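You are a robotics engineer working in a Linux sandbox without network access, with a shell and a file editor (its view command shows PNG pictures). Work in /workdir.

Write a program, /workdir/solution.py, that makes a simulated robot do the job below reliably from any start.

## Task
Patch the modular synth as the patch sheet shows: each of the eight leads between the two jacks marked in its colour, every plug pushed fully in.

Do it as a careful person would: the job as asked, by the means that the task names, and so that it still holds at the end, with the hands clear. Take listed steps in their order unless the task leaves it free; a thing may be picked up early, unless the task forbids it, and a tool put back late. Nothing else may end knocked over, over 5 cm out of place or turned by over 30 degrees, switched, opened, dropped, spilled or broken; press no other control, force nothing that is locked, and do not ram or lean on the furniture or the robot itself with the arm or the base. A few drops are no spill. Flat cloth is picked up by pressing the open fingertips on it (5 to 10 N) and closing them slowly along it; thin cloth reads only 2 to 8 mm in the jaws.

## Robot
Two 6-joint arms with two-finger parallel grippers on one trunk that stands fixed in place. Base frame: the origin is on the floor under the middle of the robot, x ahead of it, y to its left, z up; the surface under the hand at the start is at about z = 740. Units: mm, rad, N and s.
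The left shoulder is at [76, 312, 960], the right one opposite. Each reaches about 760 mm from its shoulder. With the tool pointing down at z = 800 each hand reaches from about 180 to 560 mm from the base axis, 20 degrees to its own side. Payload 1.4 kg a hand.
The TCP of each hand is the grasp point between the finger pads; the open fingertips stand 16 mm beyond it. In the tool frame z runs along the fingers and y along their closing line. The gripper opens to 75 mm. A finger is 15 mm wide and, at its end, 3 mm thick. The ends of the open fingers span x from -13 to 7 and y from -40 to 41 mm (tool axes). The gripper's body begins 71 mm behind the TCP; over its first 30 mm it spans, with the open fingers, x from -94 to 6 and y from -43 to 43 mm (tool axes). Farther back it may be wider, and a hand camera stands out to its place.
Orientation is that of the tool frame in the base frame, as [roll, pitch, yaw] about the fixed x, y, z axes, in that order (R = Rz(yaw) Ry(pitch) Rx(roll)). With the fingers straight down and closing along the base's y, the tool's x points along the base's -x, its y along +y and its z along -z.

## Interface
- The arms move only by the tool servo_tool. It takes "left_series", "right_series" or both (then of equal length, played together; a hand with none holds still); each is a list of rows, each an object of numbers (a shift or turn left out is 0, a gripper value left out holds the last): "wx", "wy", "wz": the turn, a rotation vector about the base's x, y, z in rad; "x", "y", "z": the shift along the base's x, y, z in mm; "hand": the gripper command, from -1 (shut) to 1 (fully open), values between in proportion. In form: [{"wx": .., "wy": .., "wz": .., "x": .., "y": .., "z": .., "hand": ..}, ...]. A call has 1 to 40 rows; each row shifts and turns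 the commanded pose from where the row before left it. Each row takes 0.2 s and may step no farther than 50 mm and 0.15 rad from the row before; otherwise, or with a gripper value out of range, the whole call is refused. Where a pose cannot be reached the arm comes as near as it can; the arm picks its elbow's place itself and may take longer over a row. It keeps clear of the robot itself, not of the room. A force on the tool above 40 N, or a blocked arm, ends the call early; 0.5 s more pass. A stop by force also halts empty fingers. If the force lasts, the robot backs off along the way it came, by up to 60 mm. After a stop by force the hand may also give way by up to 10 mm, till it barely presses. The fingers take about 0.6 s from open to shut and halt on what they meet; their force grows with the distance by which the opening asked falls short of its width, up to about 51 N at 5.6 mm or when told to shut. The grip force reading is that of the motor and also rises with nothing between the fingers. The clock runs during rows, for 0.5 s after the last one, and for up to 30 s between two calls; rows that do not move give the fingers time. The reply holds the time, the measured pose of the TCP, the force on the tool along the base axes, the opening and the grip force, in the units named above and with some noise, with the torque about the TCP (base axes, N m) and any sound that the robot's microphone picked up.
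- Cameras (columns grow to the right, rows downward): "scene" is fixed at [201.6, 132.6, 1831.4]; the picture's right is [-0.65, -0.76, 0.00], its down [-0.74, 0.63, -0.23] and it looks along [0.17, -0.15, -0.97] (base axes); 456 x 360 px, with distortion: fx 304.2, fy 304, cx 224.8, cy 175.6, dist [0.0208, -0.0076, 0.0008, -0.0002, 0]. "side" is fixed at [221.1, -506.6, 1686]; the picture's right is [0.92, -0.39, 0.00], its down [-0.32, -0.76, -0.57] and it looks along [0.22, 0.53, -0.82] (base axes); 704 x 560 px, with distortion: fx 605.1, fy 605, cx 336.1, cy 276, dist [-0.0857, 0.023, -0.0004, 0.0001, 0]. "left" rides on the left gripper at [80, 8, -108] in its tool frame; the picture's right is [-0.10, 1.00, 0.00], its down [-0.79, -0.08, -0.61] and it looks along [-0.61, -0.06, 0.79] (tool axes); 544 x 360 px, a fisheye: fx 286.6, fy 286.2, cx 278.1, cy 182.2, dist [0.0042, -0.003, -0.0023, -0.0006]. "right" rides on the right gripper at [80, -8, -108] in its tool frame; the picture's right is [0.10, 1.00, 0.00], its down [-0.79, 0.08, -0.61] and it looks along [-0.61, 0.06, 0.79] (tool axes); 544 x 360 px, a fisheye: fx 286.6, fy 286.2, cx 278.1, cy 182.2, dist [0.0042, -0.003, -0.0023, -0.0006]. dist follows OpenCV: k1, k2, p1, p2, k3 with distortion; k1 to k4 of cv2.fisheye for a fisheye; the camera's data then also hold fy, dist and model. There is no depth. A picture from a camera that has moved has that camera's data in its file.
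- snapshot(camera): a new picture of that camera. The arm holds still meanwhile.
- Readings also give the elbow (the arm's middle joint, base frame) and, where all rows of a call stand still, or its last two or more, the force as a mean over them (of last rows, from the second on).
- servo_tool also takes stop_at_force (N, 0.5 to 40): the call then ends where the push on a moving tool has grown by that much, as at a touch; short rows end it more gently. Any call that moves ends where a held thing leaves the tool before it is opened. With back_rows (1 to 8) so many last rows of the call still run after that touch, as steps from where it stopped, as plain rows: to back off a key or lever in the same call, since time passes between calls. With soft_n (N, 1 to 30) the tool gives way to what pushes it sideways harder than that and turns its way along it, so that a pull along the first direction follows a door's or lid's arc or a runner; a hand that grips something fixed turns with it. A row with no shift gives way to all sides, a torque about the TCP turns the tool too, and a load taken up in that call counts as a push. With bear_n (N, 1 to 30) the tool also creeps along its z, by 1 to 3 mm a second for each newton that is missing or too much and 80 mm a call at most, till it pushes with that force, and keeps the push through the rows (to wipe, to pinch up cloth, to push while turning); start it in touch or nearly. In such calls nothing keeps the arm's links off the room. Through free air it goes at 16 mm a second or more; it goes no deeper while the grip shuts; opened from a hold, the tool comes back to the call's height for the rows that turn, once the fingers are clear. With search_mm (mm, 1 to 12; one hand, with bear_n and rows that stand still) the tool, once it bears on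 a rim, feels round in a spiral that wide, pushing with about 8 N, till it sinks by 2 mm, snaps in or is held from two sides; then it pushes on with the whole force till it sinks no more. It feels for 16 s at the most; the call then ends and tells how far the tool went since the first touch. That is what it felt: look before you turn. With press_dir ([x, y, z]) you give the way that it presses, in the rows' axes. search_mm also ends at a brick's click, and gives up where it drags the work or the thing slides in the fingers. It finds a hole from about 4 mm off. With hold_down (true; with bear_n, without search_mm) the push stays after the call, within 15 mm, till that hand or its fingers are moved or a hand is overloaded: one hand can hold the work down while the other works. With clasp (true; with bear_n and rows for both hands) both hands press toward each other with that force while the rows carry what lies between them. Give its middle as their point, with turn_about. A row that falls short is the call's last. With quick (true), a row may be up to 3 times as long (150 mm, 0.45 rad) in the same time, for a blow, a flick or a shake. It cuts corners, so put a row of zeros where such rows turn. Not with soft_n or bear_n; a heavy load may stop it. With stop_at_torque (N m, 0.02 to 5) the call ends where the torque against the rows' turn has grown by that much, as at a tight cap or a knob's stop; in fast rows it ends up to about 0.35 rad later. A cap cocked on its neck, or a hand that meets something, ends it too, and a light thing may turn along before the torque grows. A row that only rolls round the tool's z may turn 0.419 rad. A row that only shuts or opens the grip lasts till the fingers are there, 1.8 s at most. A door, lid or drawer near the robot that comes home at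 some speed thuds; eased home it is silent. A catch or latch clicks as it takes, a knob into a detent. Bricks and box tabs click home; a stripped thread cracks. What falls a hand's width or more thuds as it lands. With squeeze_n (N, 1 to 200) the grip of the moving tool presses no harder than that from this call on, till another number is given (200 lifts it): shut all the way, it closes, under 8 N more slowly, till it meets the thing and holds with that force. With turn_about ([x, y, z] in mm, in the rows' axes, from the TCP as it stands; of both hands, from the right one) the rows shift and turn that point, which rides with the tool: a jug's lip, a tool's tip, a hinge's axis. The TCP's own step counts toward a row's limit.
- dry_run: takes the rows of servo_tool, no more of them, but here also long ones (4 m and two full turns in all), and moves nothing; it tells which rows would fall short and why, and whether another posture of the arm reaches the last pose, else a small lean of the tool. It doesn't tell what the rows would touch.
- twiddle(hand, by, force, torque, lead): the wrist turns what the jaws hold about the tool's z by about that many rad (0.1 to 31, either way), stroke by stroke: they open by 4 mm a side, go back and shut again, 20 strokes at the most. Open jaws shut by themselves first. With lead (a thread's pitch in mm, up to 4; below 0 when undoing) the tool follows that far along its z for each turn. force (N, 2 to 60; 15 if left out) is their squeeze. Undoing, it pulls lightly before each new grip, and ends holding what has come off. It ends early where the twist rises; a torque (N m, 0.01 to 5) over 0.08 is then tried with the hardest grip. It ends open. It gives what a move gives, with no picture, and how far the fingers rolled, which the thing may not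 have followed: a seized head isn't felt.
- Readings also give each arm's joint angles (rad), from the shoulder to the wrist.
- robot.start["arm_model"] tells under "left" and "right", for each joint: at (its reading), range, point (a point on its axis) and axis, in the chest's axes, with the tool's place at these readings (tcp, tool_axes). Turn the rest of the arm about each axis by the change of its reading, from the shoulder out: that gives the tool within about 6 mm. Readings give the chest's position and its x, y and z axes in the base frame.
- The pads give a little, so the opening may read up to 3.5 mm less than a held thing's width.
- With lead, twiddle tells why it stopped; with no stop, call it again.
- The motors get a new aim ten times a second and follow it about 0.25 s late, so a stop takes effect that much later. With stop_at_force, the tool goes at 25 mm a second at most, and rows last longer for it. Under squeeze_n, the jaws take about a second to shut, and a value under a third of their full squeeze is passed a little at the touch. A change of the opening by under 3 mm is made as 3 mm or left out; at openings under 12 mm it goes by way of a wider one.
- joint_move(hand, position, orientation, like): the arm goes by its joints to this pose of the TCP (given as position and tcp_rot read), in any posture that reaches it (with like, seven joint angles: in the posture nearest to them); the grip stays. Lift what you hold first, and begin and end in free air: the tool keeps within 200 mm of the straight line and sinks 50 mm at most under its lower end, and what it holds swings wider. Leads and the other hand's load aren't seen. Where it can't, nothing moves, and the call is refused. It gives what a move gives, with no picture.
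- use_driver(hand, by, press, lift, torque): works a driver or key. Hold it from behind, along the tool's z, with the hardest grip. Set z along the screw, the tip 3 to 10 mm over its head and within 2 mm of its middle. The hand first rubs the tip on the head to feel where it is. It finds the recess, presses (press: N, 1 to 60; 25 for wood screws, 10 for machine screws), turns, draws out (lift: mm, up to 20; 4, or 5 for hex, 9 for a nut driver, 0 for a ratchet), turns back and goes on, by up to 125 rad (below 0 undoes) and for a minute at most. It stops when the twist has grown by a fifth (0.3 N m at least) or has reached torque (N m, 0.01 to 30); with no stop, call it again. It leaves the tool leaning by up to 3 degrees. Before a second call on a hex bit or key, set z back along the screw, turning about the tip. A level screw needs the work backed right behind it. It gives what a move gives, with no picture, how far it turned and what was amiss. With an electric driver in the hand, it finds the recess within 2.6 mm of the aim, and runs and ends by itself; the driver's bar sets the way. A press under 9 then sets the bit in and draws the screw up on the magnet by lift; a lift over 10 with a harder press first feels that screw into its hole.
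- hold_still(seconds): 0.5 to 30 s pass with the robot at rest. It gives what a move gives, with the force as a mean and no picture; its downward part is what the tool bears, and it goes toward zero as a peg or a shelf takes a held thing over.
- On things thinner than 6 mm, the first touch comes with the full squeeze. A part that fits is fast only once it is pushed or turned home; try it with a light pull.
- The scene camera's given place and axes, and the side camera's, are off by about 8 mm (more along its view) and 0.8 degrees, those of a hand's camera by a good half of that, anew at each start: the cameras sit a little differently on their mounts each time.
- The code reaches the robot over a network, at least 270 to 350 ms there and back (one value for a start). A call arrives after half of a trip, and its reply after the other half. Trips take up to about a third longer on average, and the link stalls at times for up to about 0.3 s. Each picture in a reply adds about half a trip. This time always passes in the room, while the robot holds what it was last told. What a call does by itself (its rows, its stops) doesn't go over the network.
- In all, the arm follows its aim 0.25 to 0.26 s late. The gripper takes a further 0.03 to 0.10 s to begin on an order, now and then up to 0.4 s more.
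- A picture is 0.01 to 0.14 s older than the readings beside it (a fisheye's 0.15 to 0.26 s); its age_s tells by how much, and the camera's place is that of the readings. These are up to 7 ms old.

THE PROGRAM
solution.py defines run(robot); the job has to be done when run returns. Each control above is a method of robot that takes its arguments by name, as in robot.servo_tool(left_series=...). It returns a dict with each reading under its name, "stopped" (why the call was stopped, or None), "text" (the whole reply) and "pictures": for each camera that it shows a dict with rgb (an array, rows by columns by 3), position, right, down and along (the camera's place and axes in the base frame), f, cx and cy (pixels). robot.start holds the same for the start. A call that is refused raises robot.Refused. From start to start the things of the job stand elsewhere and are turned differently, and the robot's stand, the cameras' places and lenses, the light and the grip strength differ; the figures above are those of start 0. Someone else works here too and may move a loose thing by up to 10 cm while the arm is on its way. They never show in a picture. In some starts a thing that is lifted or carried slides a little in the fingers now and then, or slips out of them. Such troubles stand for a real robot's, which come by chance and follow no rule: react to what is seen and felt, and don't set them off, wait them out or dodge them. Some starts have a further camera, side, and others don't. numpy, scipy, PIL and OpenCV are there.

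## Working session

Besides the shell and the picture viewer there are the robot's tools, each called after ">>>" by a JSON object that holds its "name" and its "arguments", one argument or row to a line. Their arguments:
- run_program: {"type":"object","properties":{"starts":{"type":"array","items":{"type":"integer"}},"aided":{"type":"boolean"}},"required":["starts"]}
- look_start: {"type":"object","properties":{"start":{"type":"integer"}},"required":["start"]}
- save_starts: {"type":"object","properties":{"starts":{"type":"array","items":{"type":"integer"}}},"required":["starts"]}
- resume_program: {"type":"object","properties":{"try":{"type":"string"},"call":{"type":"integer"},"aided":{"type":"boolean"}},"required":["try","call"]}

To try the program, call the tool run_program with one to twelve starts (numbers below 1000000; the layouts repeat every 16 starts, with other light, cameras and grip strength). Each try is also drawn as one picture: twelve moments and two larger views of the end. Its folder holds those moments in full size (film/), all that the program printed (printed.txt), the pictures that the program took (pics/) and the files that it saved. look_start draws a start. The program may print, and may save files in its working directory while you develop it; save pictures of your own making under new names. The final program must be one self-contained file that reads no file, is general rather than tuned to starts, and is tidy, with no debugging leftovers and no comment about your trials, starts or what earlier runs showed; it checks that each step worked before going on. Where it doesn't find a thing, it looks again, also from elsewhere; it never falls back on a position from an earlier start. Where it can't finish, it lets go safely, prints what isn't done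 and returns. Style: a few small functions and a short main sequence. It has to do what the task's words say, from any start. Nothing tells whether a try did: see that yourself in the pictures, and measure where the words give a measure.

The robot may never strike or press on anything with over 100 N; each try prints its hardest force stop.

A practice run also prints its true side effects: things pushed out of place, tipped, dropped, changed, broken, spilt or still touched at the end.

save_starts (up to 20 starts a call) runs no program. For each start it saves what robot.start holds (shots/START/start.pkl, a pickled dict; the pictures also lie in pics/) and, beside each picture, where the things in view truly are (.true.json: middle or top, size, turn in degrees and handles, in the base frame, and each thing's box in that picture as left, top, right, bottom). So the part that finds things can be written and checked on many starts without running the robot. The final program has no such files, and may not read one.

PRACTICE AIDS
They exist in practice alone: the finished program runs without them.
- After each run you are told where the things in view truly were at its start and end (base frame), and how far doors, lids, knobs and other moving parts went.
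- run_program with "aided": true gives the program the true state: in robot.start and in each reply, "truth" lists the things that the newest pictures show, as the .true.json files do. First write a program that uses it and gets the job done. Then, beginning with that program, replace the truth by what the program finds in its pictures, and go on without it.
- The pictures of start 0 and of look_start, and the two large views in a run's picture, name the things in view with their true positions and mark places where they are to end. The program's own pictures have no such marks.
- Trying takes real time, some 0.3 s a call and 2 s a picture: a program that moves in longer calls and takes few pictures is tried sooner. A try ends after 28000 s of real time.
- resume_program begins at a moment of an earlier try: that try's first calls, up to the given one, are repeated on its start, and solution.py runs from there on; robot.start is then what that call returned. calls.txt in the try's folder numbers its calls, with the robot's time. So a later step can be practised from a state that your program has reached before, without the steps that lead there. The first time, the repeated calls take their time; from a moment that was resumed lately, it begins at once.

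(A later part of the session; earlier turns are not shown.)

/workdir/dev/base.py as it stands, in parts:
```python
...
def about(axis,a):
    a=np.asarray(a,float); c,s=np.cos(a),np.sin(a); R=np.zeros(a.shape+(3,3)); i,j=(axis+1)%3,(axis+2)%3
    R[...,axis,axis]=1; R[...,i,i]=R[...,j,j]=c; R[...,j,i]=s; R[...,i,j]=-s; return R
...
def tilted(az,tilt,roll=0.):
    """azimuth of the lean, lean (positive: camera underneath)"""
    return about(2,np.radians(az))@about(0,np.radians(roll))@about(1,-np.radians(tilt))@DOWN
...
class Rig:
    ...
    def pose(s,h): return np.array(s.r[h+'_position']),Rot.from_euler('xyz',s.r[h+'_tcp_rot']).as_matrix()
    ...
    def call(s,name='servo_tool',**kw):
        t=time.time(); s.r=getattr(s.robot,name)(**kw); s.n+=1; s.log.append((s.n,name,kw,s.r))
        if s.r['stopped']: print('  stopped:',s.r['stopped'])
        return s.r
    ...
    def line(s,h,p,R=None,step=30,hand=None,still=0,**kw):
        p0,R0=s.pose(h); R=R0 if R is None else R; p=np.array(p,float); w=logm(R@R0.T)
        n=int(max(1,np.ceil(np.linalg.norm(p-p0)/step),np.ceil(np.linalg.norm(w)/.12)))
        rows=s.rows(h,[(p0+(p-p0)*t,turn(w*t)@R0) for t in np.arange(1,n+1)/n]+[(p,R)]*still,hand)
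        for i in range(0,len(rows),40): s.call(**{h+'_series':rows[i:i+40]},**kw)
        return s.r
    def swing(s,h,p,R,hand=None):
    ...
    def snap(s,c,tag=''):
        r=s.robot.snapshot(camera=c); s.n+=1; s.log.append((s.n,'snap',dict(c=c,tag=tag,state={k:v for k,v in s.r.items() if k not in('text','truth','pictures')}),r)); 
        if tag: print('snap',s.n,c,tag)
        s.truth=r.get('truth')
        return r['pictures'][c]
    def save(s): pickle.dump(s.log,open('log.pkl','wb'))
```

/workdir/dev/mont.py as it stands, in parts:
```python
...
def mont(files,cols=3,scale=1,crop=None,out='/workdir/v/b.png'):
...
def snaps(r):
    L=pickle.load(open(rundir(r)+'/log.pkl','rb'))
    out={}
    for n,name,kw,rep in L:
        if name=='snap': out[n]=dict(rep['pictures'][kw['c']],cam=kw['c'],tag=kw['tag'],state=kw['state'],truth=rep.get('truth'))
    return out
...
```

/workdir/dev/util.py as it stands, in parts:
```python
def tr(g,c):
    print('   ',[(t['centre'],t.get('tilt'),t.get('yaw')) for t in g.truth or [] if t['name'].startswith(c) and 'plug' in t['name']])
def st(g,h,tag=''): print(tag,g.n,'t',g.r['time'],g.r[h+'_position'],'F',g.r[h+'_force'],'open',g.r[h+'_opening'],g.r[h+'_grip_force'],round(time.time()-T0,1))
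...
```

```bash
cd /workdir; ls; ls dev runs; cat dev/base.py; cat dev/util.py
```

```text
dev
pics
runs
shots
solution.py
start0
v
dev:
S5.pkl
S5b.pkl
base.py
cam.py
e2.py
e3.py
e4.py
e5.py
e6.py
kin.py
mont.py
panel.png
t1.py
t2.py
t3.py
t4.py
t5.py
t6.py
t7.py
t8.py
trk.py
util.py

runs:
002_start1
003_start0
004_start0
005_start0
006_start0
007_start0
008_start0
009_start0
import numpy as np, cv2, pickle, time, sys
from scipy.spatial.transform import Rotation as Rot
np.set_printoptions(precision=2,suppress=True,linewidth=200)
SIDE={'left':1.,'right':-1.}
QLO=np.array([-2.583,-1.535,0.035,-1.535,0.035,-2.059]); QHI=np.array([3.019,2.059,3.054,1.535,3.106,2.059])
def unit(v):
    v=np.asarray(v,float); return v/np.maximum(np.linalg.norm(v,axis=-1,keepdims=True),1e-12)
def turn(w): return Rot.from_rotvec(w).as_matrix()
def logm(R): return Rot.from_matrix(R).as_rotvec()
def about(axis,a):
    a=np.asarray(a,float); c,s=np.cos(a),np.sin(a); R=np.zeros(a.shape+(3,3)); i,j=(axis+1)%3,(axis+2)%3
    R[...,axis,axis]=1; R[...,i,i]=R[...,j,j]=c; R[...,j,i]=s; R[...,i,j]=-s; return R
DOWN=np.diag([-1.,1,-1])
def tilted(az,tilt,roll=0.):
    """azimuth of the lean, lean (positive: camera underneath)"""
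    return about(2,np.radians(az))@about(0,np.radians(roll))@about(1,-np.radians(tilt))@DOWN
def fk(h,q):
    s=SIDE[h]; q=np.asarray(q,float); R1=about(2,-s*q[...,0]); R2=R1@about(1,q[...,1]); R3=R2@about(1,q[...,2]-np.pi/2); R4=R3@about(1,q[...,3]-np.pi/2)
    R=R4@about(0,s*(q[...,4]-np.pi/2))@about(2,s*q[...,5])@DOWN
    sh=np.array([60,300*s,960.1])+R1@[20,0,0]; el=sh+R2@[0,0,264]; w4=el+R3@[245,0,60]; w=w4+R4@[0,0,-74]
    return w+R@[44,0,166.3],R,np.stack([sh,el,w4,w],-2)
def ik(h,p,R):
    s=SIDE[h]; w=p-R@[44,0,166.3]-[60,300*s,960.1]; az=np.arctan2(w[...,1],w[...,0])
    M=about(2,-az)@R@DOWN
    b=-np.arcsin(np.clip(M[...,1,2],-1,1)); a=np.arctan2(M[...,0,2],M[...,2,2]); c=np.arctan2(M[...,1,0],M[...,1,1])
    r=np.hypot(w[...,0],w[...,1])-20+74*np.sin(a); z=w[...,2]+74*np.cos(a); d=np.hypot(r,z); L=np.hypot(245,60)
    k=(d*d+264**2-L*L)/(2*d*264)
    q2=np.arctan2(r,z)-np.arccos(np.clip(k,-1,1))
    t=np.arctan2(60,245)-np.arctan2(z-264*np.cos(q2),r-264*np.sin(q2))
    q=np.stack([-s*az,q2,t-q2+np.pi/2,a-t+np.pi/2,s*b+np.pi/2,s*c],-1)
    return q,np.minimum(np.minimum(q-QLO,QHI-q).min(-1),(264+L-d)/100)
class Rig:
    def __init__(s,robot):
        s.robot=robot; s.r=robot.start; s.log=[]; s.n=0
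    def pose(s,h): return np.array(s.r[h+'_position']),Rot.from_euler('xyz',s.r[h+'_tcp_rot']).as_matrix()
    def q(s,h): return ik(h,*s.pose(h))[0]
    def call(s,name='servo_tool',**kw):
        t=time.time(); s.r=getattr(s.robot,name)(**kw); s.n+=1; s.log.append((s.n,name,kw,s.r))
        if s.r['stopped']: print('  stopped:',s.r['stopped'])
        return s.r
    def rows(s,h,poses,hand=None):
        out=[]; p0,R0=s.pose(h)
        for p,R in poses:
            row=dict(zip(('x','y','z','wx','wy','wz'),map(float,np.r_[p-p0,logm(R@R0.T)]))); p0,R0=p,R
            if hand is not None: row['hand']=hand/37.5-1
            out.append(row)
        return out
    def line(s,h,p,R=None,step=30,hand=None,still=0,**kw):
        p0,R0=s.pose(h); R=R0 if R is None else R; p=np.array(p,float); w=logm(R@R0.T)
        n=int(max(1,np.ceil(np.linalg.norm(p-p0)/step),np.ceil(np.linalg.norm(w)/.12)))
        rows=s.rows(h,[(p0+(p-p0)*t,turn(w*t)@R0) for t in np.arange(1,n+1)/n]+[(p,R)]*still,hand)
        for i in range(0,len(rows),40): s.call(**{h+'_series':rows[i:i+40]},**kw)
        return s.r
    def swing(s,h,p,R,hand=None):
        p=np.array(p,float); q1,m=ik(h,p,R)
        if m<0.02: print('UNREACHABLE',h,p,q1,m); return False
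        q0=s.q(h); n=2
        while True:
            P,RR,_=fk(h,q0+(q1-q0)*np.linspace(0,1,n)[:,None])
            if np.linalg.norm(np.diff(P,axis=0),axis=1).max()<35 and np.linalg.norm(logm(RR[1:]@RR[:-1].transpose(0,2,1)),axis=1).max()<.13: break
            n+=1
        rows=s.rows(h,list(zip(P[1:],RR[1:])),hand)
        for i in range(0,len(rows),40): s.call(**{h+'_series':rows[i:i+40]})
        e=s.pose(h)[0]-p
        if np.linalg.norm(e)>5: print('  off',h,e)
        return True
    def snap(s,c,tag=''):
        r=s.robot.snapshot(camera=c); s.n+=1; s.log.append((s.n,'snap',dict(c=c,tag=tag,state={k:v for k,v in s.r.items() if k not in('text','truth','pictures')}),r)); 
        if tag: print('snap',s.n,c,tag)
        s.truth=r.get('truth')
        return r['pictures'][c]
    def save(s): pickle.dump(s.log,open('log.pkl','wb'))
def tr(g,c):
    print('   ',[(t['centre'],t.get('tilt'),t.get('yaw')) for t in g.truth or [] if t['name'].startswith(c) and 'plug' in t['name']])
def st(g,h,tag=''): print(tag,g.n,'t',g.r['time'],g.r[h+'_position'],'F',g.r[h+'_force'],'open',g.r[h+'_opening'],g.r[h+'_grip_force'],round(time.time()-T0,1))
T0=time.time()
def jac(h,q,pt):
    p,R,_=fk(h,q); l=R.T@(pt-p); P,RR,_=fk(h,q+1e-5*np.eye(6))
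    return np.c_[(P+RR@l-pt)/1e-5/1000,logm(RR@R.T)/1e-5].T
def qread(g,h): return np.array(g.r[h+'_joint angles'])[[0,1,3,4,5,6]]
def tau(g,h):
    p,R=g.pose(h); return jac(h,g.q(h),p).T@np.r_[g.r[h+'_force'],g.r[h+'_moment']]
def qmove(g,h,q0,q1,n=1,still=0,**kw):
    P,RR,_=fk(h,q0+(q1-q0)*np.linspace(0,1,n+1)[:,None])
    rows=[dict(zip(('x','y','z','wx','wy','wz'),map(float,np.r_[P[i+1]-P[i],logm(RR[i+1]@RR[i].T)]))) for i in range(n)]
    return g.call(**{h+'_series':rows+[{'x':0}]*still},**kw)
np.set_printoptions(precision=3)
```

```bash
cd /workdir; cat dev/e6.py; cat dev/mont.py; cat dev/cam.py; cat dev/trk.py; cat runs/009_start0/printed.txt | tail -80
```

```text
def run(robot):
    g=Rig(robot); h='left'
    g.call('hold_still',seconds=.5)
    g.line('right',g.pose('right')[0]+[0,0,20]); g.swing('right',[575,35,835],tilted(25,38)); g.snap('right')
    p0,R0=g.pose(h); Kj=np.array([300,300,400,14,14,14.]); tip=np.array([-2,0,11.7])+25.7*np.array([.866,0,.5])
    qc=g.q(h)
    for dx,dy in [(-3,-1.5),(-4.5,-1.5),(-6,-1.5),(-1.5,-1.5),(0,-1.5),(1.5,-1.5)]:
        for dz,F in [(0,0),(9,0)]:
            pd=p0+[dx,dy,-dz]; q1=ik(h,pd,R0)[0]; qmove(g,h,qc,q1,3,0); qc=q1
            p,R=g.pose(h); print(dx,dy,dz,'tip',(p+R@tip-p0-R0@tip).round(1),'rot',np.degrees(logm(R@R0.T)).round(1),'F',g.r[h+'_force'],end='')
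            g.snap('right'); tr(g,'red')
        q1=ik(h,p0+[dx,dy,0],R0)[0]; qmove(g,h,qc,q1,2,0); qc=q1
    g.save()
import sys,glob,os
from PIL import Image, ImageDraw
def mont(files,cols=3,scale=1,crop=None,out='/workdir/v/b.png'):
    ims=[]
    for f in files:
        im=Image.open(f).convert('RGB') if isinstance(f,str) else Image.fromarray(f)
        if crop: im=im.crop(crop)
        im=im.resize((int(im.width*scale),int(im.height*scale)),Image.LANCZOS)
        if isinstance(f,str): ImageDraw.Draw(im).text((3,3),os.path.basename(f)[:-4],fill=(255,0,0))
        ims.append(im)
    w=max(i.width for i in ims); h=max(i.height for i in ims); cols=min(cols,len(ims))
    W=Image.new('RGB',(w*cols,h*((len(ims)+cols-1)//cols)))
    for i,im in enumerate(ims): W.paste(im,((i%cols)*w,(i//cols)*h))
    W.save(out)
def rundir(r): return sorted(glob.glob(f'/workdir/runs/{int(r):03d}_*'))[-1]
import pickle
def snaps(r):
    L=pickle.load(open(rundir(r)+'/log.pkl','rb'))
    out={}
    for n,name,kw,rep in L:
        if name=='snap': out[n]=dict(rep['pictures'][kw['c']],cam=kw['c'],tag=kw['tag'],state=kw['state'],truth=rep.get('truth'))
    return out
if __name__=='__main__':
    import cv2
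    S=snaps(sys.argv[1]); ns=[int(n) for n in sys.argv[2].split(',')] if sys.argv[2]!='all' else list(S)
    crop=tuple(map(int,sys.argv[5].split(','))) if len(sys.argv)>5 else None
    fs=[cv2.putText(S[n]['rgb'].copy(),str(n),((crop[0] if crop else 0)+3,(crop[1] if crop else 0)+12),0,.4,(255,0,0)) for n in ns]
    mont(fs,int(sys.argv[3]) if len(sys.argv)>3 else 3,float(sys.argv[4]) if len(sys.argv)>4 else 1,crop)
import numpy as np, cv2, pickle, json
from PIL import Image
def K(p): return np.array([[p['f'],0,p['cx']],[0,p['fy'],p['cy']],[0,0,1.]])
def Rc(p):
    R=np.array([p['right'],p['down'],p['along']],float).T
    u,_,v=np.linalg.svd(R); return u@v
def proj_cam(p,X):
    X=np.asarray(X,float); d=np.asarray(p['dist'],float)
    if p['model']=='fisheye':
        r=np.hypot(X[...,0],X[...,1])+1e-12; t=np.arctan2(r,X[...,2]); t2=t*t
        s=t*(1+t2*(d[0]+t2*(d[1]+t2*(d[2]+t2*d[3]))))/r
        x,y=X[...,0]*s,X[...,1]*s
    else:
        a,b=X[...,0]/X[...,2],X[...,1]/X[...,2]; r2=a*a+b*b
        k=1+r2*(d[0]+r2*(d[1]+r2*d[4]))
        x=a*k+2*d[2]*a*b+d[3]*(r2+2*a*a); y=b*k+d[2]*(r2+2*b*b)+2*d[3]*a*b
    return np.stack([p['f']*x+p['cx'],p['fy']*y+p['cy']],-1)
def proj(p,X): return proj_cam(p,(np.asarray(X,float)-np.asarray(p['position']))@Rc(p))
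def rays_cam(p,uv):
    uv=np.asarray(uv,float); sh=uv.shape[:-1]; q=uv.reshape(-1,1,2)
    if p['model']=='fisheye':
        d=p['dist']; x=(q[:,0,0]-p['cx'])/p['f']; y=(q[:,0,1]-p['cy'])/p['fy']; r=np.hypot(x,y)+1e-12; t=r.copy()
        for _ in range(8):
            t2=t*t; t=r/(1+t2*(d[0]+t2*(d[1]+t2*(d[2]+t2*d[3]))))
        o=np.stack([np.sin(t)*x/r,np.sin(t)*y/r,np.cos(t)],-1)
    else:
        n=cv2.undistortPoints(q,K(p),np.asarray(p['dist'],float))[:,0]
        o=np.c_[n,np.ones(len(n))]; o/=np.linalg.norm(o,axis=1,keepdims=True)
    return o.reshape(sh+(3,))
def rays(p,uv): return rays_cam(p,uv)@Rc(p).T
def onplane(p,uv,z):
    r=rays(p,uv); o=np.asarray(p['position'],float); return o+r*((z-o[2])/r[...,2])[...,None]
def load(png):
    p=json.load(open(png[:-4]+'.json')); p['rgb']=np.array(Image.open(png).convert('RGB')); return p
def start(s): return pickle.load(open(f'/workdir/shots/{s}/start.pkl','rb'))
def ortho(p,z,x0=250,x1=850,y0=-600,y1=600,res=1.):
    xs=np.arange(x1,x0,-res); ys=np.arange(y1,y0,-res)
    Y,X=np.meshgrid(ys,xs); uv=proj(p,np.stack([X,Y,np.full_like(X,z)],-1)).astype(np.float32)
    return cv2.remap(p['rgb'],uv[...,0],uv[...,1],cv2.INTER_CUBIC)
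from base import *
from cam import proj_cam, rays_cam, Rc
DARK=(1,4)
def panel_edges(front=-64.2,b0=-55.7,b1=-28.0,back=64.25,W=56.):
    """points, direction toward the lighter side"""
    E=[]
    for m in range(6):
        y=(2.5-m)*W; s=-1 if m in DARK else 1
        for v in np.arange(-21,22,6.):
            E+=[(b1,y+v,0,s,0),(b0,y+v,0,-s,0)]
            if s>0: E+=[(front,y+v,0,1,0)]
        if s>0 and m!=3 or m==3:
            pass
    for k,s in ((0,-1),(1,1),(2,-1),(4,1),(5,-1),(6,1)):
        for x in np.arange(-23,62,5.): E.append((x,(3-k)*W,0,0,s))
    E=np.array(E); return E[:,:3],np.c_[E[:,3:],np.zeros(len(E))]
def sample(im,uv):
    uv=np.asarray(uv,np.float32); sh=uv.shape[:-1]; q=uv.reshape(-1,sh[-1],2) if len(sh)>1 else uv[None]
    o=cv2.remap(im,q[...,0],q[...,1],cv2.INTER_LINEAR,borderValue=0); return o.reshape(sh+im.shape[2:])
def fit(p,R,t,edges,reach=(30,6,3,2),prior=None):
    """R,t: camera axes and place in the panel frame"""
    X,N=edges; T=np.cross(N,[0,0,1.]); g=cv2.GaussianBlur(np.log(p['rgb'].astype(np.float32).mean(2)+20),(0,0),.7)
    gx,gy=cv2.Sobel(g,-1,1,0)/8,cv2.Sobel(g,-1,0,1)/8; G=np.dstack([gx,gy])
    R0,t0=R,t
    def geo(R,t):
        u=proj_cam(p,(X-t)@R); d=proj_cam(p,(X+T-t)@R)-u; n=unit(np.c_[d[:,1],-d[:,0]]); m=proj_cam(p,(X+N-t)@R)-u
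        return u,n*np.sign((n*m).sum(1))[:,None]
    for it,r in enumerate(reach):
        u,n=geo(R,t)
        if r>10:
            o=np.mgrid[-r:r+1:2,-r:r+1:2].reshape(2,-1).T
            Gs=cv2.GaussianBlur(G,(0,0),1.5)
            sc=np.clip((sample(Gs,u[:,None]+o)*n[:,None]).sum(2),-.06,.06).sum(0); s=o[sc.argmax()]
            a,b=rays_cam(p,u+s),rays_cam(p,u); ok=(np.abs(u-[272,180])<[272,180]).all(1)
            R=R@Rot.align_vectors(b[ok],a[ok])[0].as_matrix(); continue
        k=np.arange(-r-1,r+1.1,.5); v=(sample(G,u[:,None]+k[:,None]*n[:,None])*n[:,None]).sum(2)
        i=v[:,1:-1].argmax(1)+1; j=np.arange(len(i)); a,b,c=v[j,i-1],v[j,i],v[j,i+1]
        off=k[i]+.25*(a-c)/np.minimum(a-2*b+c,-1e-6); ok=(b>.04)&(b>=a)&(b>=c); goal=u+n*off[:,None]
        for _ in range(4):
            Y=(X-t)@R; u=proj_cam(p,Y); e=((goal-u)*n).sum(1)
            D=np.stack([((proj_cam(p,Y+.01*d)-u)*n).sum(1)*100 for d in np.eye(3)],1)
            Jm=np.c_[np.cross(D,Y),-D@R.T]; w=ok/(1+(e/(r/4))**2)**2/.5**2
            P=np.diag([1/.1**2]*3+[1/20.**2]*3); x0=np.r_[logm(R.T@R0),t0-t]
            H=Jm.T@(Jm*w[:,None])+P; dx=np.linalg.solve(H,Jm.T@(w*e)+P@x0); R=R@turn(dx[:3]); t=t+dx[3:]
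    good=ok&(np.abs(e)<.8)
    return R,t,good,e,H
def rect(p,R,t,res=.25,z=0):
    Y,X=np.meshgrid(np.arange(190,-190,-res),np.arange(80,-80,-res)); P=np.stack([X,Y,np.full_like(X,z)],-1)
    uv=proj_cam(p,(P-t)@R).astype(np.float32)
    return cv2.remap(p['rgb'],uv[...,0],uv[...,1],cv2.INTER_CUBIC),uv
def panel_patches():
    x,y=[a.ravel() for a in np.meshgrid(np.r_[-60,-51,-43,-35,-31,-25,-17,-5,5,15,52,60],np.arange(-164.5,168,7.))]
    s=np.where(np.isin((168-y)//56,DARK),-1.,1.); s[(x>-54.5)&(x<-28.5)]*=-1
    X=np.c_[x,y,0*x]; v=np.arange(-160,161,14.); F=np.array([(-66,a,z) for a in v for z in(-4,-14)])
    return np.r_[X,F],np.r_[s,-np.ones(len(F))]
def search(p,R,t,shift=10.,lean=.04,n=300,rounds=7):
    X,s=panel_patches(); g=np.log(cv2.GaussianBlur(p['rgb'].astype(np.float32).mean(2),(0,0),1.2)+20)
    rng=np.random.default_rng(0); sd=np.r_[[lean]*3,[shift]*3]; mu=np.zeros(6); C=np.diag(sd**2)
    c=t+R[:,2]*130
    for it in range(rounds):
        x=rng.multivariate_normal(mu,C,n*(3 if it==0 else 1)); D=turn(x[:,:3]); Rs=D@R; ts=c+D@(t-c)+x[:,3:]
        v=sample(g,proj_cam(p,(X-ts[:,None])@Rs)); w=v>2.9
        k=np.maximum(w.sum(1,keepdims=True),1); a=(v-(v*w).sum(1,keepdims=True)/k)*w; b=(s-(s*w).sum(1,keepdims=True)/k)*w
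        ncc=(a*b).sum(1)/np.sqrt((a*a).sum(1)*(b*b).sum(1)+1e-6)*np.minimum(k[:,0]/100,1)
        sc=ncc-.005*((x/sd)**2).sum(1); top=np.argsort(-sc)[:n//10]
        mu=x[top].mean(0); C=np.cov(x[top].T)*1.1+np.diag(sd**2)*1e-3
    b=top[0]
    return Rs[b],ts[b],ncc[b]
-3 -1.5 0 tip [-3.4 -2.3 -1.6] rot [ 0.  -0.1 -0.2] F [0.9, 0.4, -1.0]    [([524.0, 123.0, 817.0], 2, 174.0)]
-3 -1.5 9 tip [ 0.2 -3.2 -4.7] rot [-0.4 -1.1  0. ] F [-2.1, 0.4, 3.9]    [([527.0, 122.0, 815.0], 2, 174.0)]
-4.5 -1.5 0 tip [-3.9 -2.6 -0.6] rot [-0.1 -0.3 -0.1] F [1.9, -1.2, -2.0]    [([523.0, 123.0, 818.0], 3, 174.0)]
-4.5 -1.5 9 tip [-1.7 -1.8 -3.5] rot [-0.1 -1.1  0.5] F [-5.1, 1.9, 6.1]    [([525.0, 123.0, 816.0], 8, 173.0)]
-6 -1.5 0 tip [-3.9 -0.9 -0.2] rot [ 0.2 -0.5  0.5] F [1.4, -0.5, -1.5]    [([523.0, 124.0, 818.0], 8, 173.0)]
-6 -1.5 9 tip [-3.9 -1.7 -5.6] rot [-0.  -0.9  0.3] F [-3.8, 0.1, 4.1]    [([523.0, 124.0, 814.0], 8, 172.0)]
-1.5 -1.5 0 tip [-0.8 -1.8  2.1] rot [-0.1 -0.7  0.3] F [-3.0, 0.1, 1.1]    [([525.0, 122.0, 821.0], 8, 172.0)]
-1.5 -1.5 9 tip [ 1.1 -1.3 -4.4] rot [-0.1 -1.1  0.6] F [-4.2, 0.8, 6.6]    [([527.0, 123.0, 816.0], 14, 167.0)]
0 -1.5 0 tip [ 1.2 -1.6  1. ] rot [-0.  -0.6  0.5] F [-1.3, -0.7, 0.0]    [([527.0, 122.0, 820.0], 15, 167.0)]
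0 -1.5 9 tip [ 1.5 -1.6 -5.4] rot [-0.  -0.8  0.6] F [-3.7, 2.0, 6.1]    [([527.0, 123.0, 815.0], 18, 166.0)]
1.5 -1.5 0 tip [ 2.1 -2.   0.9] rot [-0.1 -0.6  0.4] F [-0.6, 0.0, -0.8]    [([527.0, 122.0, 820.0], 18, 166.0)]
1.5 -1.5 9 tip [ 1.9 -0.8 -6.5] rot [ 0.1 -0.5  0.5] F [-6.4, 2.1, 7.5]    [([527.0, 123.0, 814.0], 20, 166.0)]
```

```bash
cd /workdir/dev; python3 -c "
from mont import *
S=snaps(9); print([(n,s['cam']) for n,s in S.items()])"; python3 mont.py 9 all 4 0.7
```

```text
[(4, 'right'), (6, 'right'), (8, 'right'), (11, 'right'), (13, 'right'), (16, 'right'), (18, 'right'), (21, 'right'), (23, 'right'), (26, 'right'), (28, 'right'), (31, 'right'), (33, 'right')]
```

View /workdir/v/b.png

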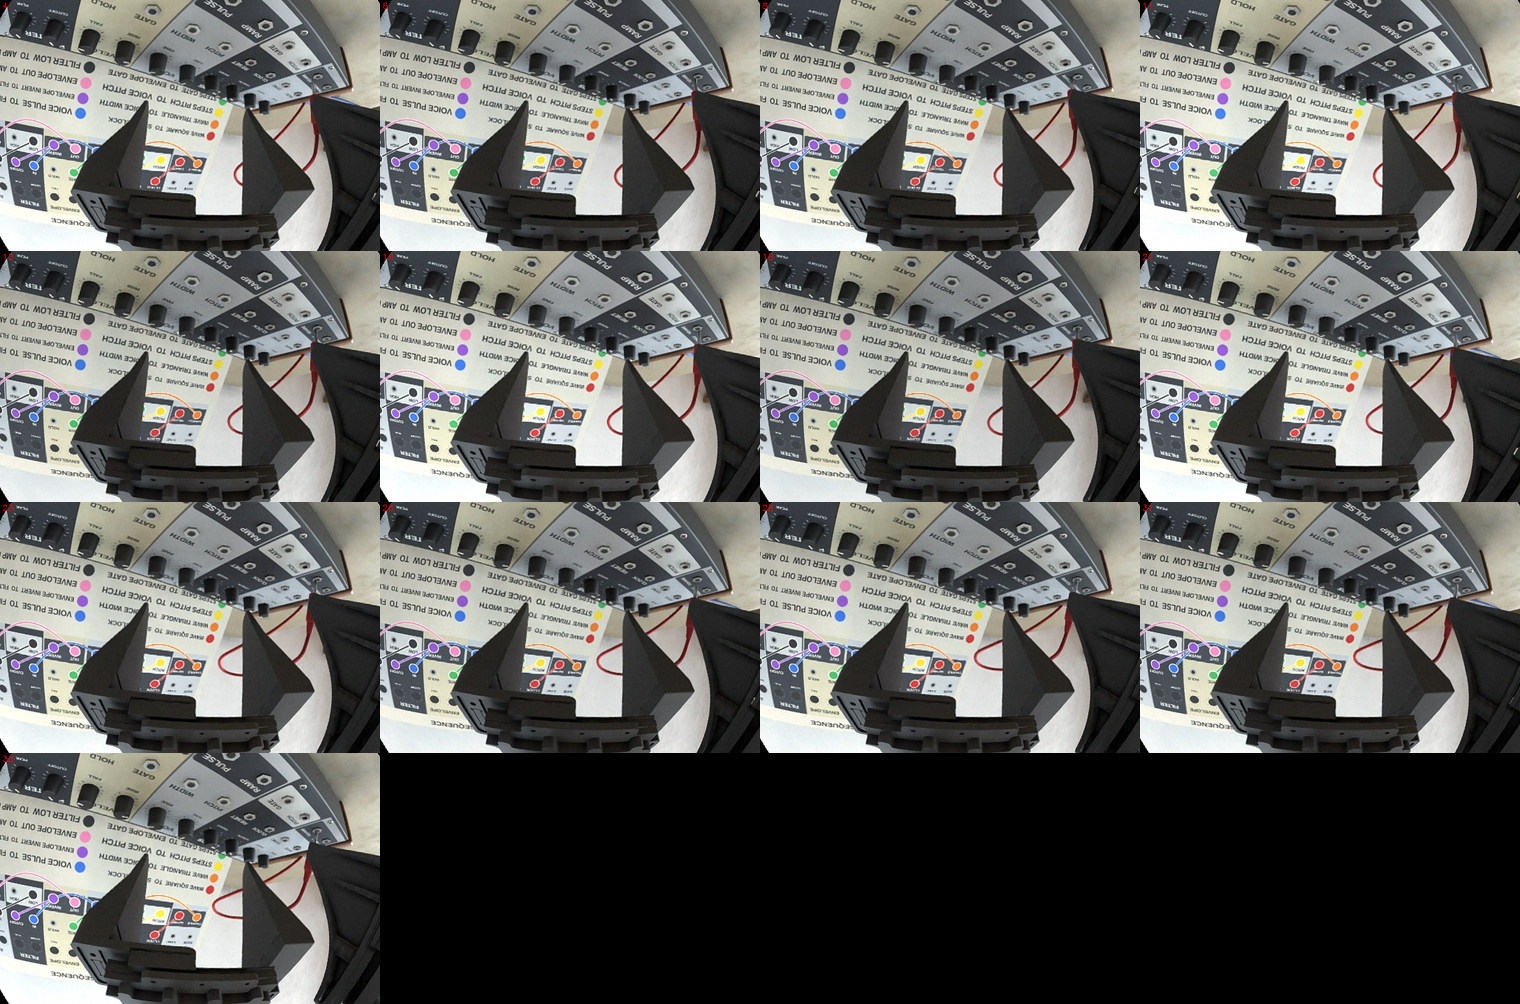

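```bash
cd /workdir/dev; python3 -c "
from mont import *
import numpy as np
S=snaps(9)
mont([np.ascontiguousarray(s['rgb'][85:165,400:490][::-1,::-1]) for n,s in S.items()],5,3.4)"
```

```text
(no output)
```

View /workdir/v/b.png

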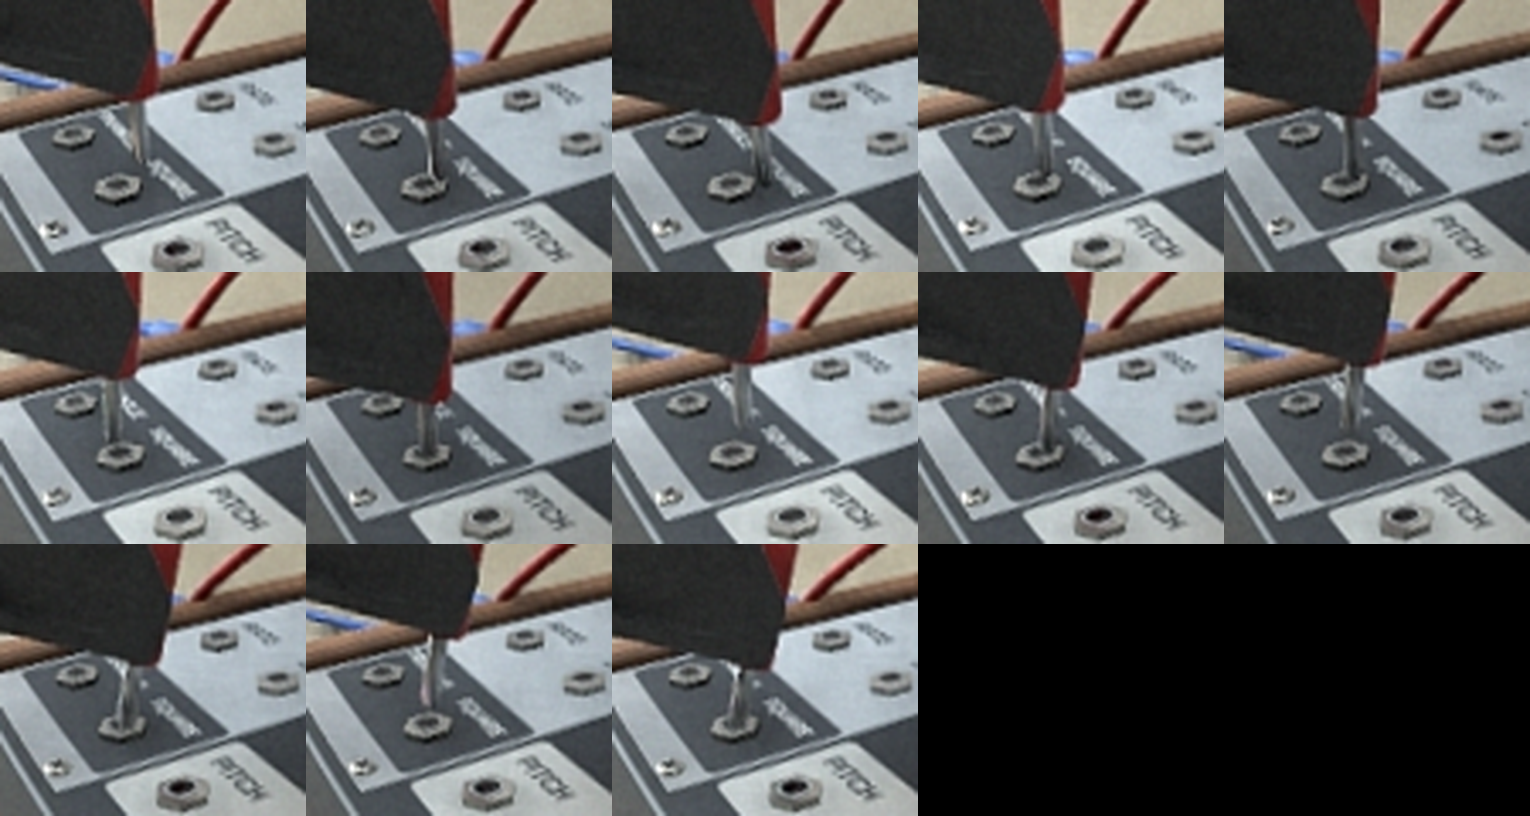

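```bash
cd /workdir; cut -c1-110 runs/007_start0/calls.txt | head -50; cat dev/e4.py; cat runs/007_start0/printed.txt | head -60
```

```text
1 3.5 s servo_tool
2 3.9 s snapshot
3 4.4 s snapshot
4 4.9 s snapshot
5 6.6 s servo_tool
6 6.9 s snapshot
7 8.2 s servo_tool
8 8.5 s snapshot
9 11.0 s servo_tool
10 11.4 s snapshot
11 11.9 s snapshot
12 13.9 s servo_tool
13 14.3 s snapshot
14 15.7 s servo_tool
15 16.3 s snapshot
16 16.8 s snapshot
17 21.1 s servo_tool
18 21.4 s snapshot
19 21.9 s snapshot
20 24.2 s servo_tool
21 24.5 s snapshot
22 25.1 s snapshot
23 29.7 s servo_tool
24 30.1 s snapshot
25 31.7 s servo_tool
26 32.0 s snapshot
27 32.6 s snapshot
28 33.1 s snapshot
29 34.6 s hold_still
30 36.1 s servo_tool
31 37.2 s servo_tool
32 37.6 s snapshot
33 56.2 s servo_tool
34 56.5 s snapshot
35 59.4 s servo_tool
36 59.8 s snapshot
37 61.6 s servo_tool
38 62.0 s snapshot
39 63.4 s servo_tool
40 63.8 s snapshot
41 64.3 s snapshot
42 66.2 s servo_tool
43 66.6 s snapshot
44 67.1 s snapshot
45 67.7 s snapshot
def run(robot):
    g=Rig(robot); h='left'; g.call('hold_still',seconds=.5); st(g,h)
    p,R=g.pose(h); p=np.array([517.8,128.6,849.2])+[-2.3,-2.2,-27]
    g.line(h,p,R,step=10); st(g,h); g.line(h,p,R); st(g,h); g.snap(h); tr(g,'red')
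    r=g.call(left_series=[{'x':0}]*3,bear_n=25,search_mm=4,press_dir=[0,0,-1]); st(g,h,'search'); print(r['text'][:300],'...',r['text'][-400:]); g.snap(h); tr(g,'red')
    r=g.call(left_series=[{'x':0}]*8,bear_n=28,press_dir=[0,0,-1]); st(g,h,'bear'); print(r['text'][-200:]); g.snap(h); tr(g,'red')
    p,R=g.pose(h); g.line(h,p,R,hand=20,still=2); st(g,h,'open'); g.snap(h); tr(g,'red')
    g.line(h,p-60*R[:,2],R); g.snap(h); tr(g,'red'); g.snap('right')
    g.swing(h,[430,200,900],tilted(-20,10)); g.snap(h); g.snap('right'); g.snap('side'); tr(g,'red'); print([t for t in g.truth if 'red s' in t['name']])
    g.save()
 1 t 34.6 [517.8, 128.6, 849.3] F [-1.2, 1.2, 1.2] open 8.3 50.9 44.7
 2 t 36.1 [516.6, 126.2, 823.0] F [-1.5, 0.3, 1.6] open 8.3 51.1 47.2
 3 t 37.2 [516.1, 126.6, 822.3] F [-0.1, -0.2, 0.6] open 8.3 50.9 49.3
    [([528.0, 126.0, 819.0], 2, 174.0), ([549.0, 184.0, 761.0], 28, -158.0)]
search 5 t 56.2 [521.3, 123.5, 808.6] F [-2.4, 1.4, 12.0] open 8.3 50.8 93.7
time: 56.2
left_position: [521.3, 123.5, 808.6]
left_tcp_rot: [-3.007, 1.225, -3.135]
left_force: [-2.4, 1.4, 12.0]
left_mean force: [-1.44, 0.42, 8.51]
left_moment: [-0.02, -0.08, 0.0]
left_opening: 8.3
left_grip_force: 50.8
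left_joint angles: [0.45, 0.689, 0.0, 2.288, -1.045, 1.868, 0.157]
left_el ... nt: [0.02, -0.02, 0.01]
right_opening: 75.0
right_grip_force: 0.1
right_joint angles: [0.55, 0.745, 0.0, 1.194, 0.899, 1.407, -0.476]
right_elbow: [229.9, -196.0, 1153.8]
left joints allow a turn about the tool's z of: [2.269, -1.92]
the left tool went since the first touch: [-0.8, 0.5, -4.2]
chest position: [-0.2, -0.0, 960.1]
chest axes: [[1.0, 0.0, 0.0003], [0.0, 1.0, 0.0], [-0.0003, 0.0, 1.0]]
    [([535.0, 123.0, 815.0], 6, -179.0), ([550.0, 184.0, 761.0], 27, -164.0)]
  stopped: stopped in row 8 (left hand): the force on the tool passed its limit at 46 N (the readings are from after the stop); the commanded pose is now the measured one
bear 7 t 59.4 [538.8, 121.2, 811.2] F [-4.3, 1.7, 12.4] open 8.3 51.0 100.3
0]]
stops so far: 1, the hardest at 46 N
stopped in row 8 (left hand): the force on the tool passed its limit at 46 N (the readings are from after the stop); the commanded pose is now the measured one
    [([549.0, 121.0, 817.0], 21, -175.0), ([546.0, 184.0, 766.0], 40, -165.0)]
open 9 t 61.6 [538.7, 121.2, 811.4] F [2.1, 0.0, 4.4] open 20.2 0.0 103.9
    [([546.0, 123.0, 800.0], 72, -175.0), ([537.0, 185.0, 778.0], 59, 164.0)]
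    [([545.0, 124.0, 800.0], 72, 160.0), ([536.0, 185.0, 779.0], 61, 134.0)]
  stopped: stopped in row 4 (left hand): the force on the tool passed its limit at 40 N (the readings are from after the stop); the commanded pose is now the measured one
  off left [  55.1  -70.9 -107.5]
    [([544.0, 126.0, 800.0], 74, 149.0), ([536.0, 185.0, 780.0], 63, 115.0)]
[{'name': 'red synth lead', 'centre': [627.0, 163.0, 792.0], 'corners': [[563.0, 140.0, 806.0], [686.0, 152.0, 782.0], [684.0, 175.0, 771.0], [556.0, 177.0, 791.0]], 'top_z': 811.0}]
```

```bash
cd /workdir; cat > dev/e7.py <<'E'
G=np.array([-2,0,11.7])
def run(robot):
    g=Rig(robot); h='left'
    g.call('hold_still',seconds=.5); st(g,h); print(g.pose(h)[1])
    p,R=g.pose(h); g.line(h,p+[0,0,60],R)
    az=-15; R=tilted(az,45); e=about(2,np.radians(az))@[1,0,0]; z=np.array([0,0,1.]); L=25.7
    T=np.array([425,190,740.])
    def P(th,dz=0,R=R): return T+L*(np.cos(th)*z-np.sin(th)*e)-R@G+dz*z
    th0=np.radians(-15)
    g.swing(h,P(th0,110),R); g.line(h,P(th0,25),R); st(g,h); g.snap(h); tr(g,'red')
    g.swing('right',[440,40,800],tilted(50,25)); g.snap('right')
    g.line(h,P(th0,-15),R,step=3,stop_at_force=3); st(g,h,'touch'); g.snap(h); g.snap('right'); tr(g,'red')
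    p=g.pose(h)[0]; T[:]+=p-P(th0); print('T',T)
    g.call(left_series=[{'z':-2}],squeeze_n=15); st(g,h,'soft'); g.snap(h); tr(g,'red')
    for a in range(4):
        a0,a1=np.radians([-15+10*a,-5+10*a]); d=P(a1)-P(a0)
        g.call(left_series=[dict(x=d[0]/2,y=d[1]/2,z=d[2]/2)]*2); st(g,h,'arc'); g.snap(h); g.snap('right'); tr(g,'red')
    g.call(left_series=[{'z':0}]*3,squeeze_n=200); st(g,h,'hard'); g.snap(h); tr(g,'red')
    g.call(left_series=[{'z':10}]*2); st(g,h,'up'); g.snap(h); g.snap('right'); tr(g,'red')
    g.save()
E
cat dev/base.py dev/util.py dev/e7.py > solution.py
```

```text
(no output)
```

>>> {"name": "resume_program", "arguments": {
  "try": "runs/007_start0",
  "call": 22,
  "aided": true
}}

```text
start 0: the program ran to its end; ended at 57 s after 29 calls; force stops 0; side effects: patch red a is still touched; picture: runs/010_start0/film.png
truly, at the start (base frame, mm): red synth lead middle [517.0, 327.0, 742.0]; red patch plug middle [497.0, 227.0, 745.0], turned -174.0 degrees; red patch plug middle [537.0, 226.0, 745.0], turned -9.0 degrees; orange synth lead middle [568.0, -351.0, 743.0]; orange patch plug middle [593.0, -254.0, 745.0], turned 154.0 degrees; orange patch plug middle [628.0, -268.0, 745.0], turned 154.0 degrees; yellow synth lead middle [360.0, -310.0, 743.0]; yellow patch plug middle [340.0, -208.0, 745.0], turned -125.0 degrees; yellow patch plug middle [378.0, -211.0, 745.0], turned -178.0 degrees; green synth lead middle [374.0, 250.0, 744.0]; green patch plug middle [379.0, 148.0, 745.0], turned -155.0 degrees; green patch plug middle [417.0, 160.0, 745.0], turned 19.0 degrees; blue synth lead middle [582.0, 378.0, 742.0]; blue patch plug middle [587.0, 276.0, 745.0], turned 2.0 degrees; blue patch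 plug middle [626.0, 286.0, 745.0], turned -5.0 degrees; purple synth lead middle [349.0, -211.0, 742.0]
truly, at the end (base frame, mm): red synth lead middle [495.0, 171.0, 854.0]; red patch plug middle [416.0, 193.0, 779.0], turned 166.0 degrees; red patch plug middle [548.0, 188.0, 760.0], turned -171.0 degrees; orange synth lead middle [568.0, -351.0, 743.0]; orange patch plug middle [593.0, -254.0, 745.0], turned 154.0 degrees; orange patch plug middle [628.0, -268.0, 745.0], turned 154.0 degrees; yellow synth lead middle [360.0, -310.0, 743.0]; yellow patch plug middle [340.0, -208.0, 745.0], turned -125.0 degrees; yellow patch plug middle [378.0, -211.0, 745.0], turned -178.0 degrees; green synth lead middle [374.0, 250.0, 744.0]; green patch plug middle [379.0, 148.0, 745.0], turned -155.0 degrees; green patch plug middle [417.0, 160.0, 745.0], turned 18.0 degrees; blue synth lead middle [582.0, 378.0, 742.0]; blue patch plug middle [587.0, 276.0, 745.0], turned 2.0 degrees; blue patch plug middle [626.0, 286.0, 745.0], turned -5.0 degrees; purple synth lead middle [349.0, -211.0, 742.0]
 1 t 26.6 [458.2, 127.4, 867.4] F [1.9, -0.3, -2.1] open 8.3 50.8 29.8
[[-0.495  0.155  0.855]
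 [ 0.085  0.988 -0.129]
 [-0.865  0.009 -0.502]]
 4 t 30.8 [420.5, 191.8, 796.2] F [-0.3, -0.3, 1.0] open 8.3 50.4 37.0
    [([431.0, 189.0, 789.0], 17, 166.0), ([543.0, 190.0, 760.0], 30, -141.0)]
  stopped: stopped in row 12 (left hand): the force on the tool changed by as much as was asked; the commanded pose now lies on the row's line, as far along as the tool got
touch 8 t 40.0 [422.3, 189.8, 768.6] F [1.6, -0.5, -1.1] open 8.3 50.8 51.2
    [([433.0, 187.0, 762.0], 19, 166.0), ([543.0, 190.0, 760.0], 29, -168.0)]
T [425.232 189.014 736.917]
soft 11 t 42.6 [422.6, 189.1, 767.9] F [-1.7, 0.8, 4.8] open 8.5 17.4 54.9
    [([434.0, 187.0, 762.0], 19, 166.0), ([543.0, 190.0, 760.0], 29, -168.0)]
arc 13 t 44.4 [419.4, 190.0, 768.2] F [2.4, -0.6, -0.5] open 8.5 17.3 57.4
    [([430.0, 188.0, 762.0], 19, 166.0), ([544.0, 190.0, 760.0], 29, -168.0)]
arc 16 t 46.8 [414.9, 191.5, 768.4] F [1.1, -0.3, -0.2] open 8.5 17.6 60.9
    [([426.0, 190.0, 762.0], 19, 166.0), ([547.0, 188.0, 760.0], 29, -170.0)]
arc 19 t 49.2 [411.6, 193.3, 768.2] F [-0.7, 0.2, 1.2] open 8.5 17.4 65.3
    [([422.0, 191.0, 762.0], 19, 166.0), ([548.0, 188.0, 760.0], 29, -170.0)]
arc 22 t 51.5 [409.3, 193.4, 767.8] F [2.3, -0.4, 0.1] open 8.5 17.2 68.8
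    [([420.0, 191.0, 762.0], 19, 166.0), ([548.0, 188.0, 760.0], 29, -170.0)]
hard 25 t 54.0 [409.2, 193.4, 767.8] F [1.3, 0.2, 0.0] open 8.3 50.6 72.0
    [([420.0, 191.0, 762.0], 19, 166.0), ([548.0, 188.0, 760.0], 29, -170.0)]
up 27 t 55.8 [404.9, 194.7, 785.2] F [1.0, 0.1, -1.7] open 8.3 50.6 75.1
    [([416.0, 193.0, 779.0], 20, 166.0), ([548.0, 188.0, 760.0], 29, -171.0)]
```

```bash
cd /workdir/dev; python3 mont.py 10 9,10,23,24,28,29 3 0.95
```

```text
(no output)
```

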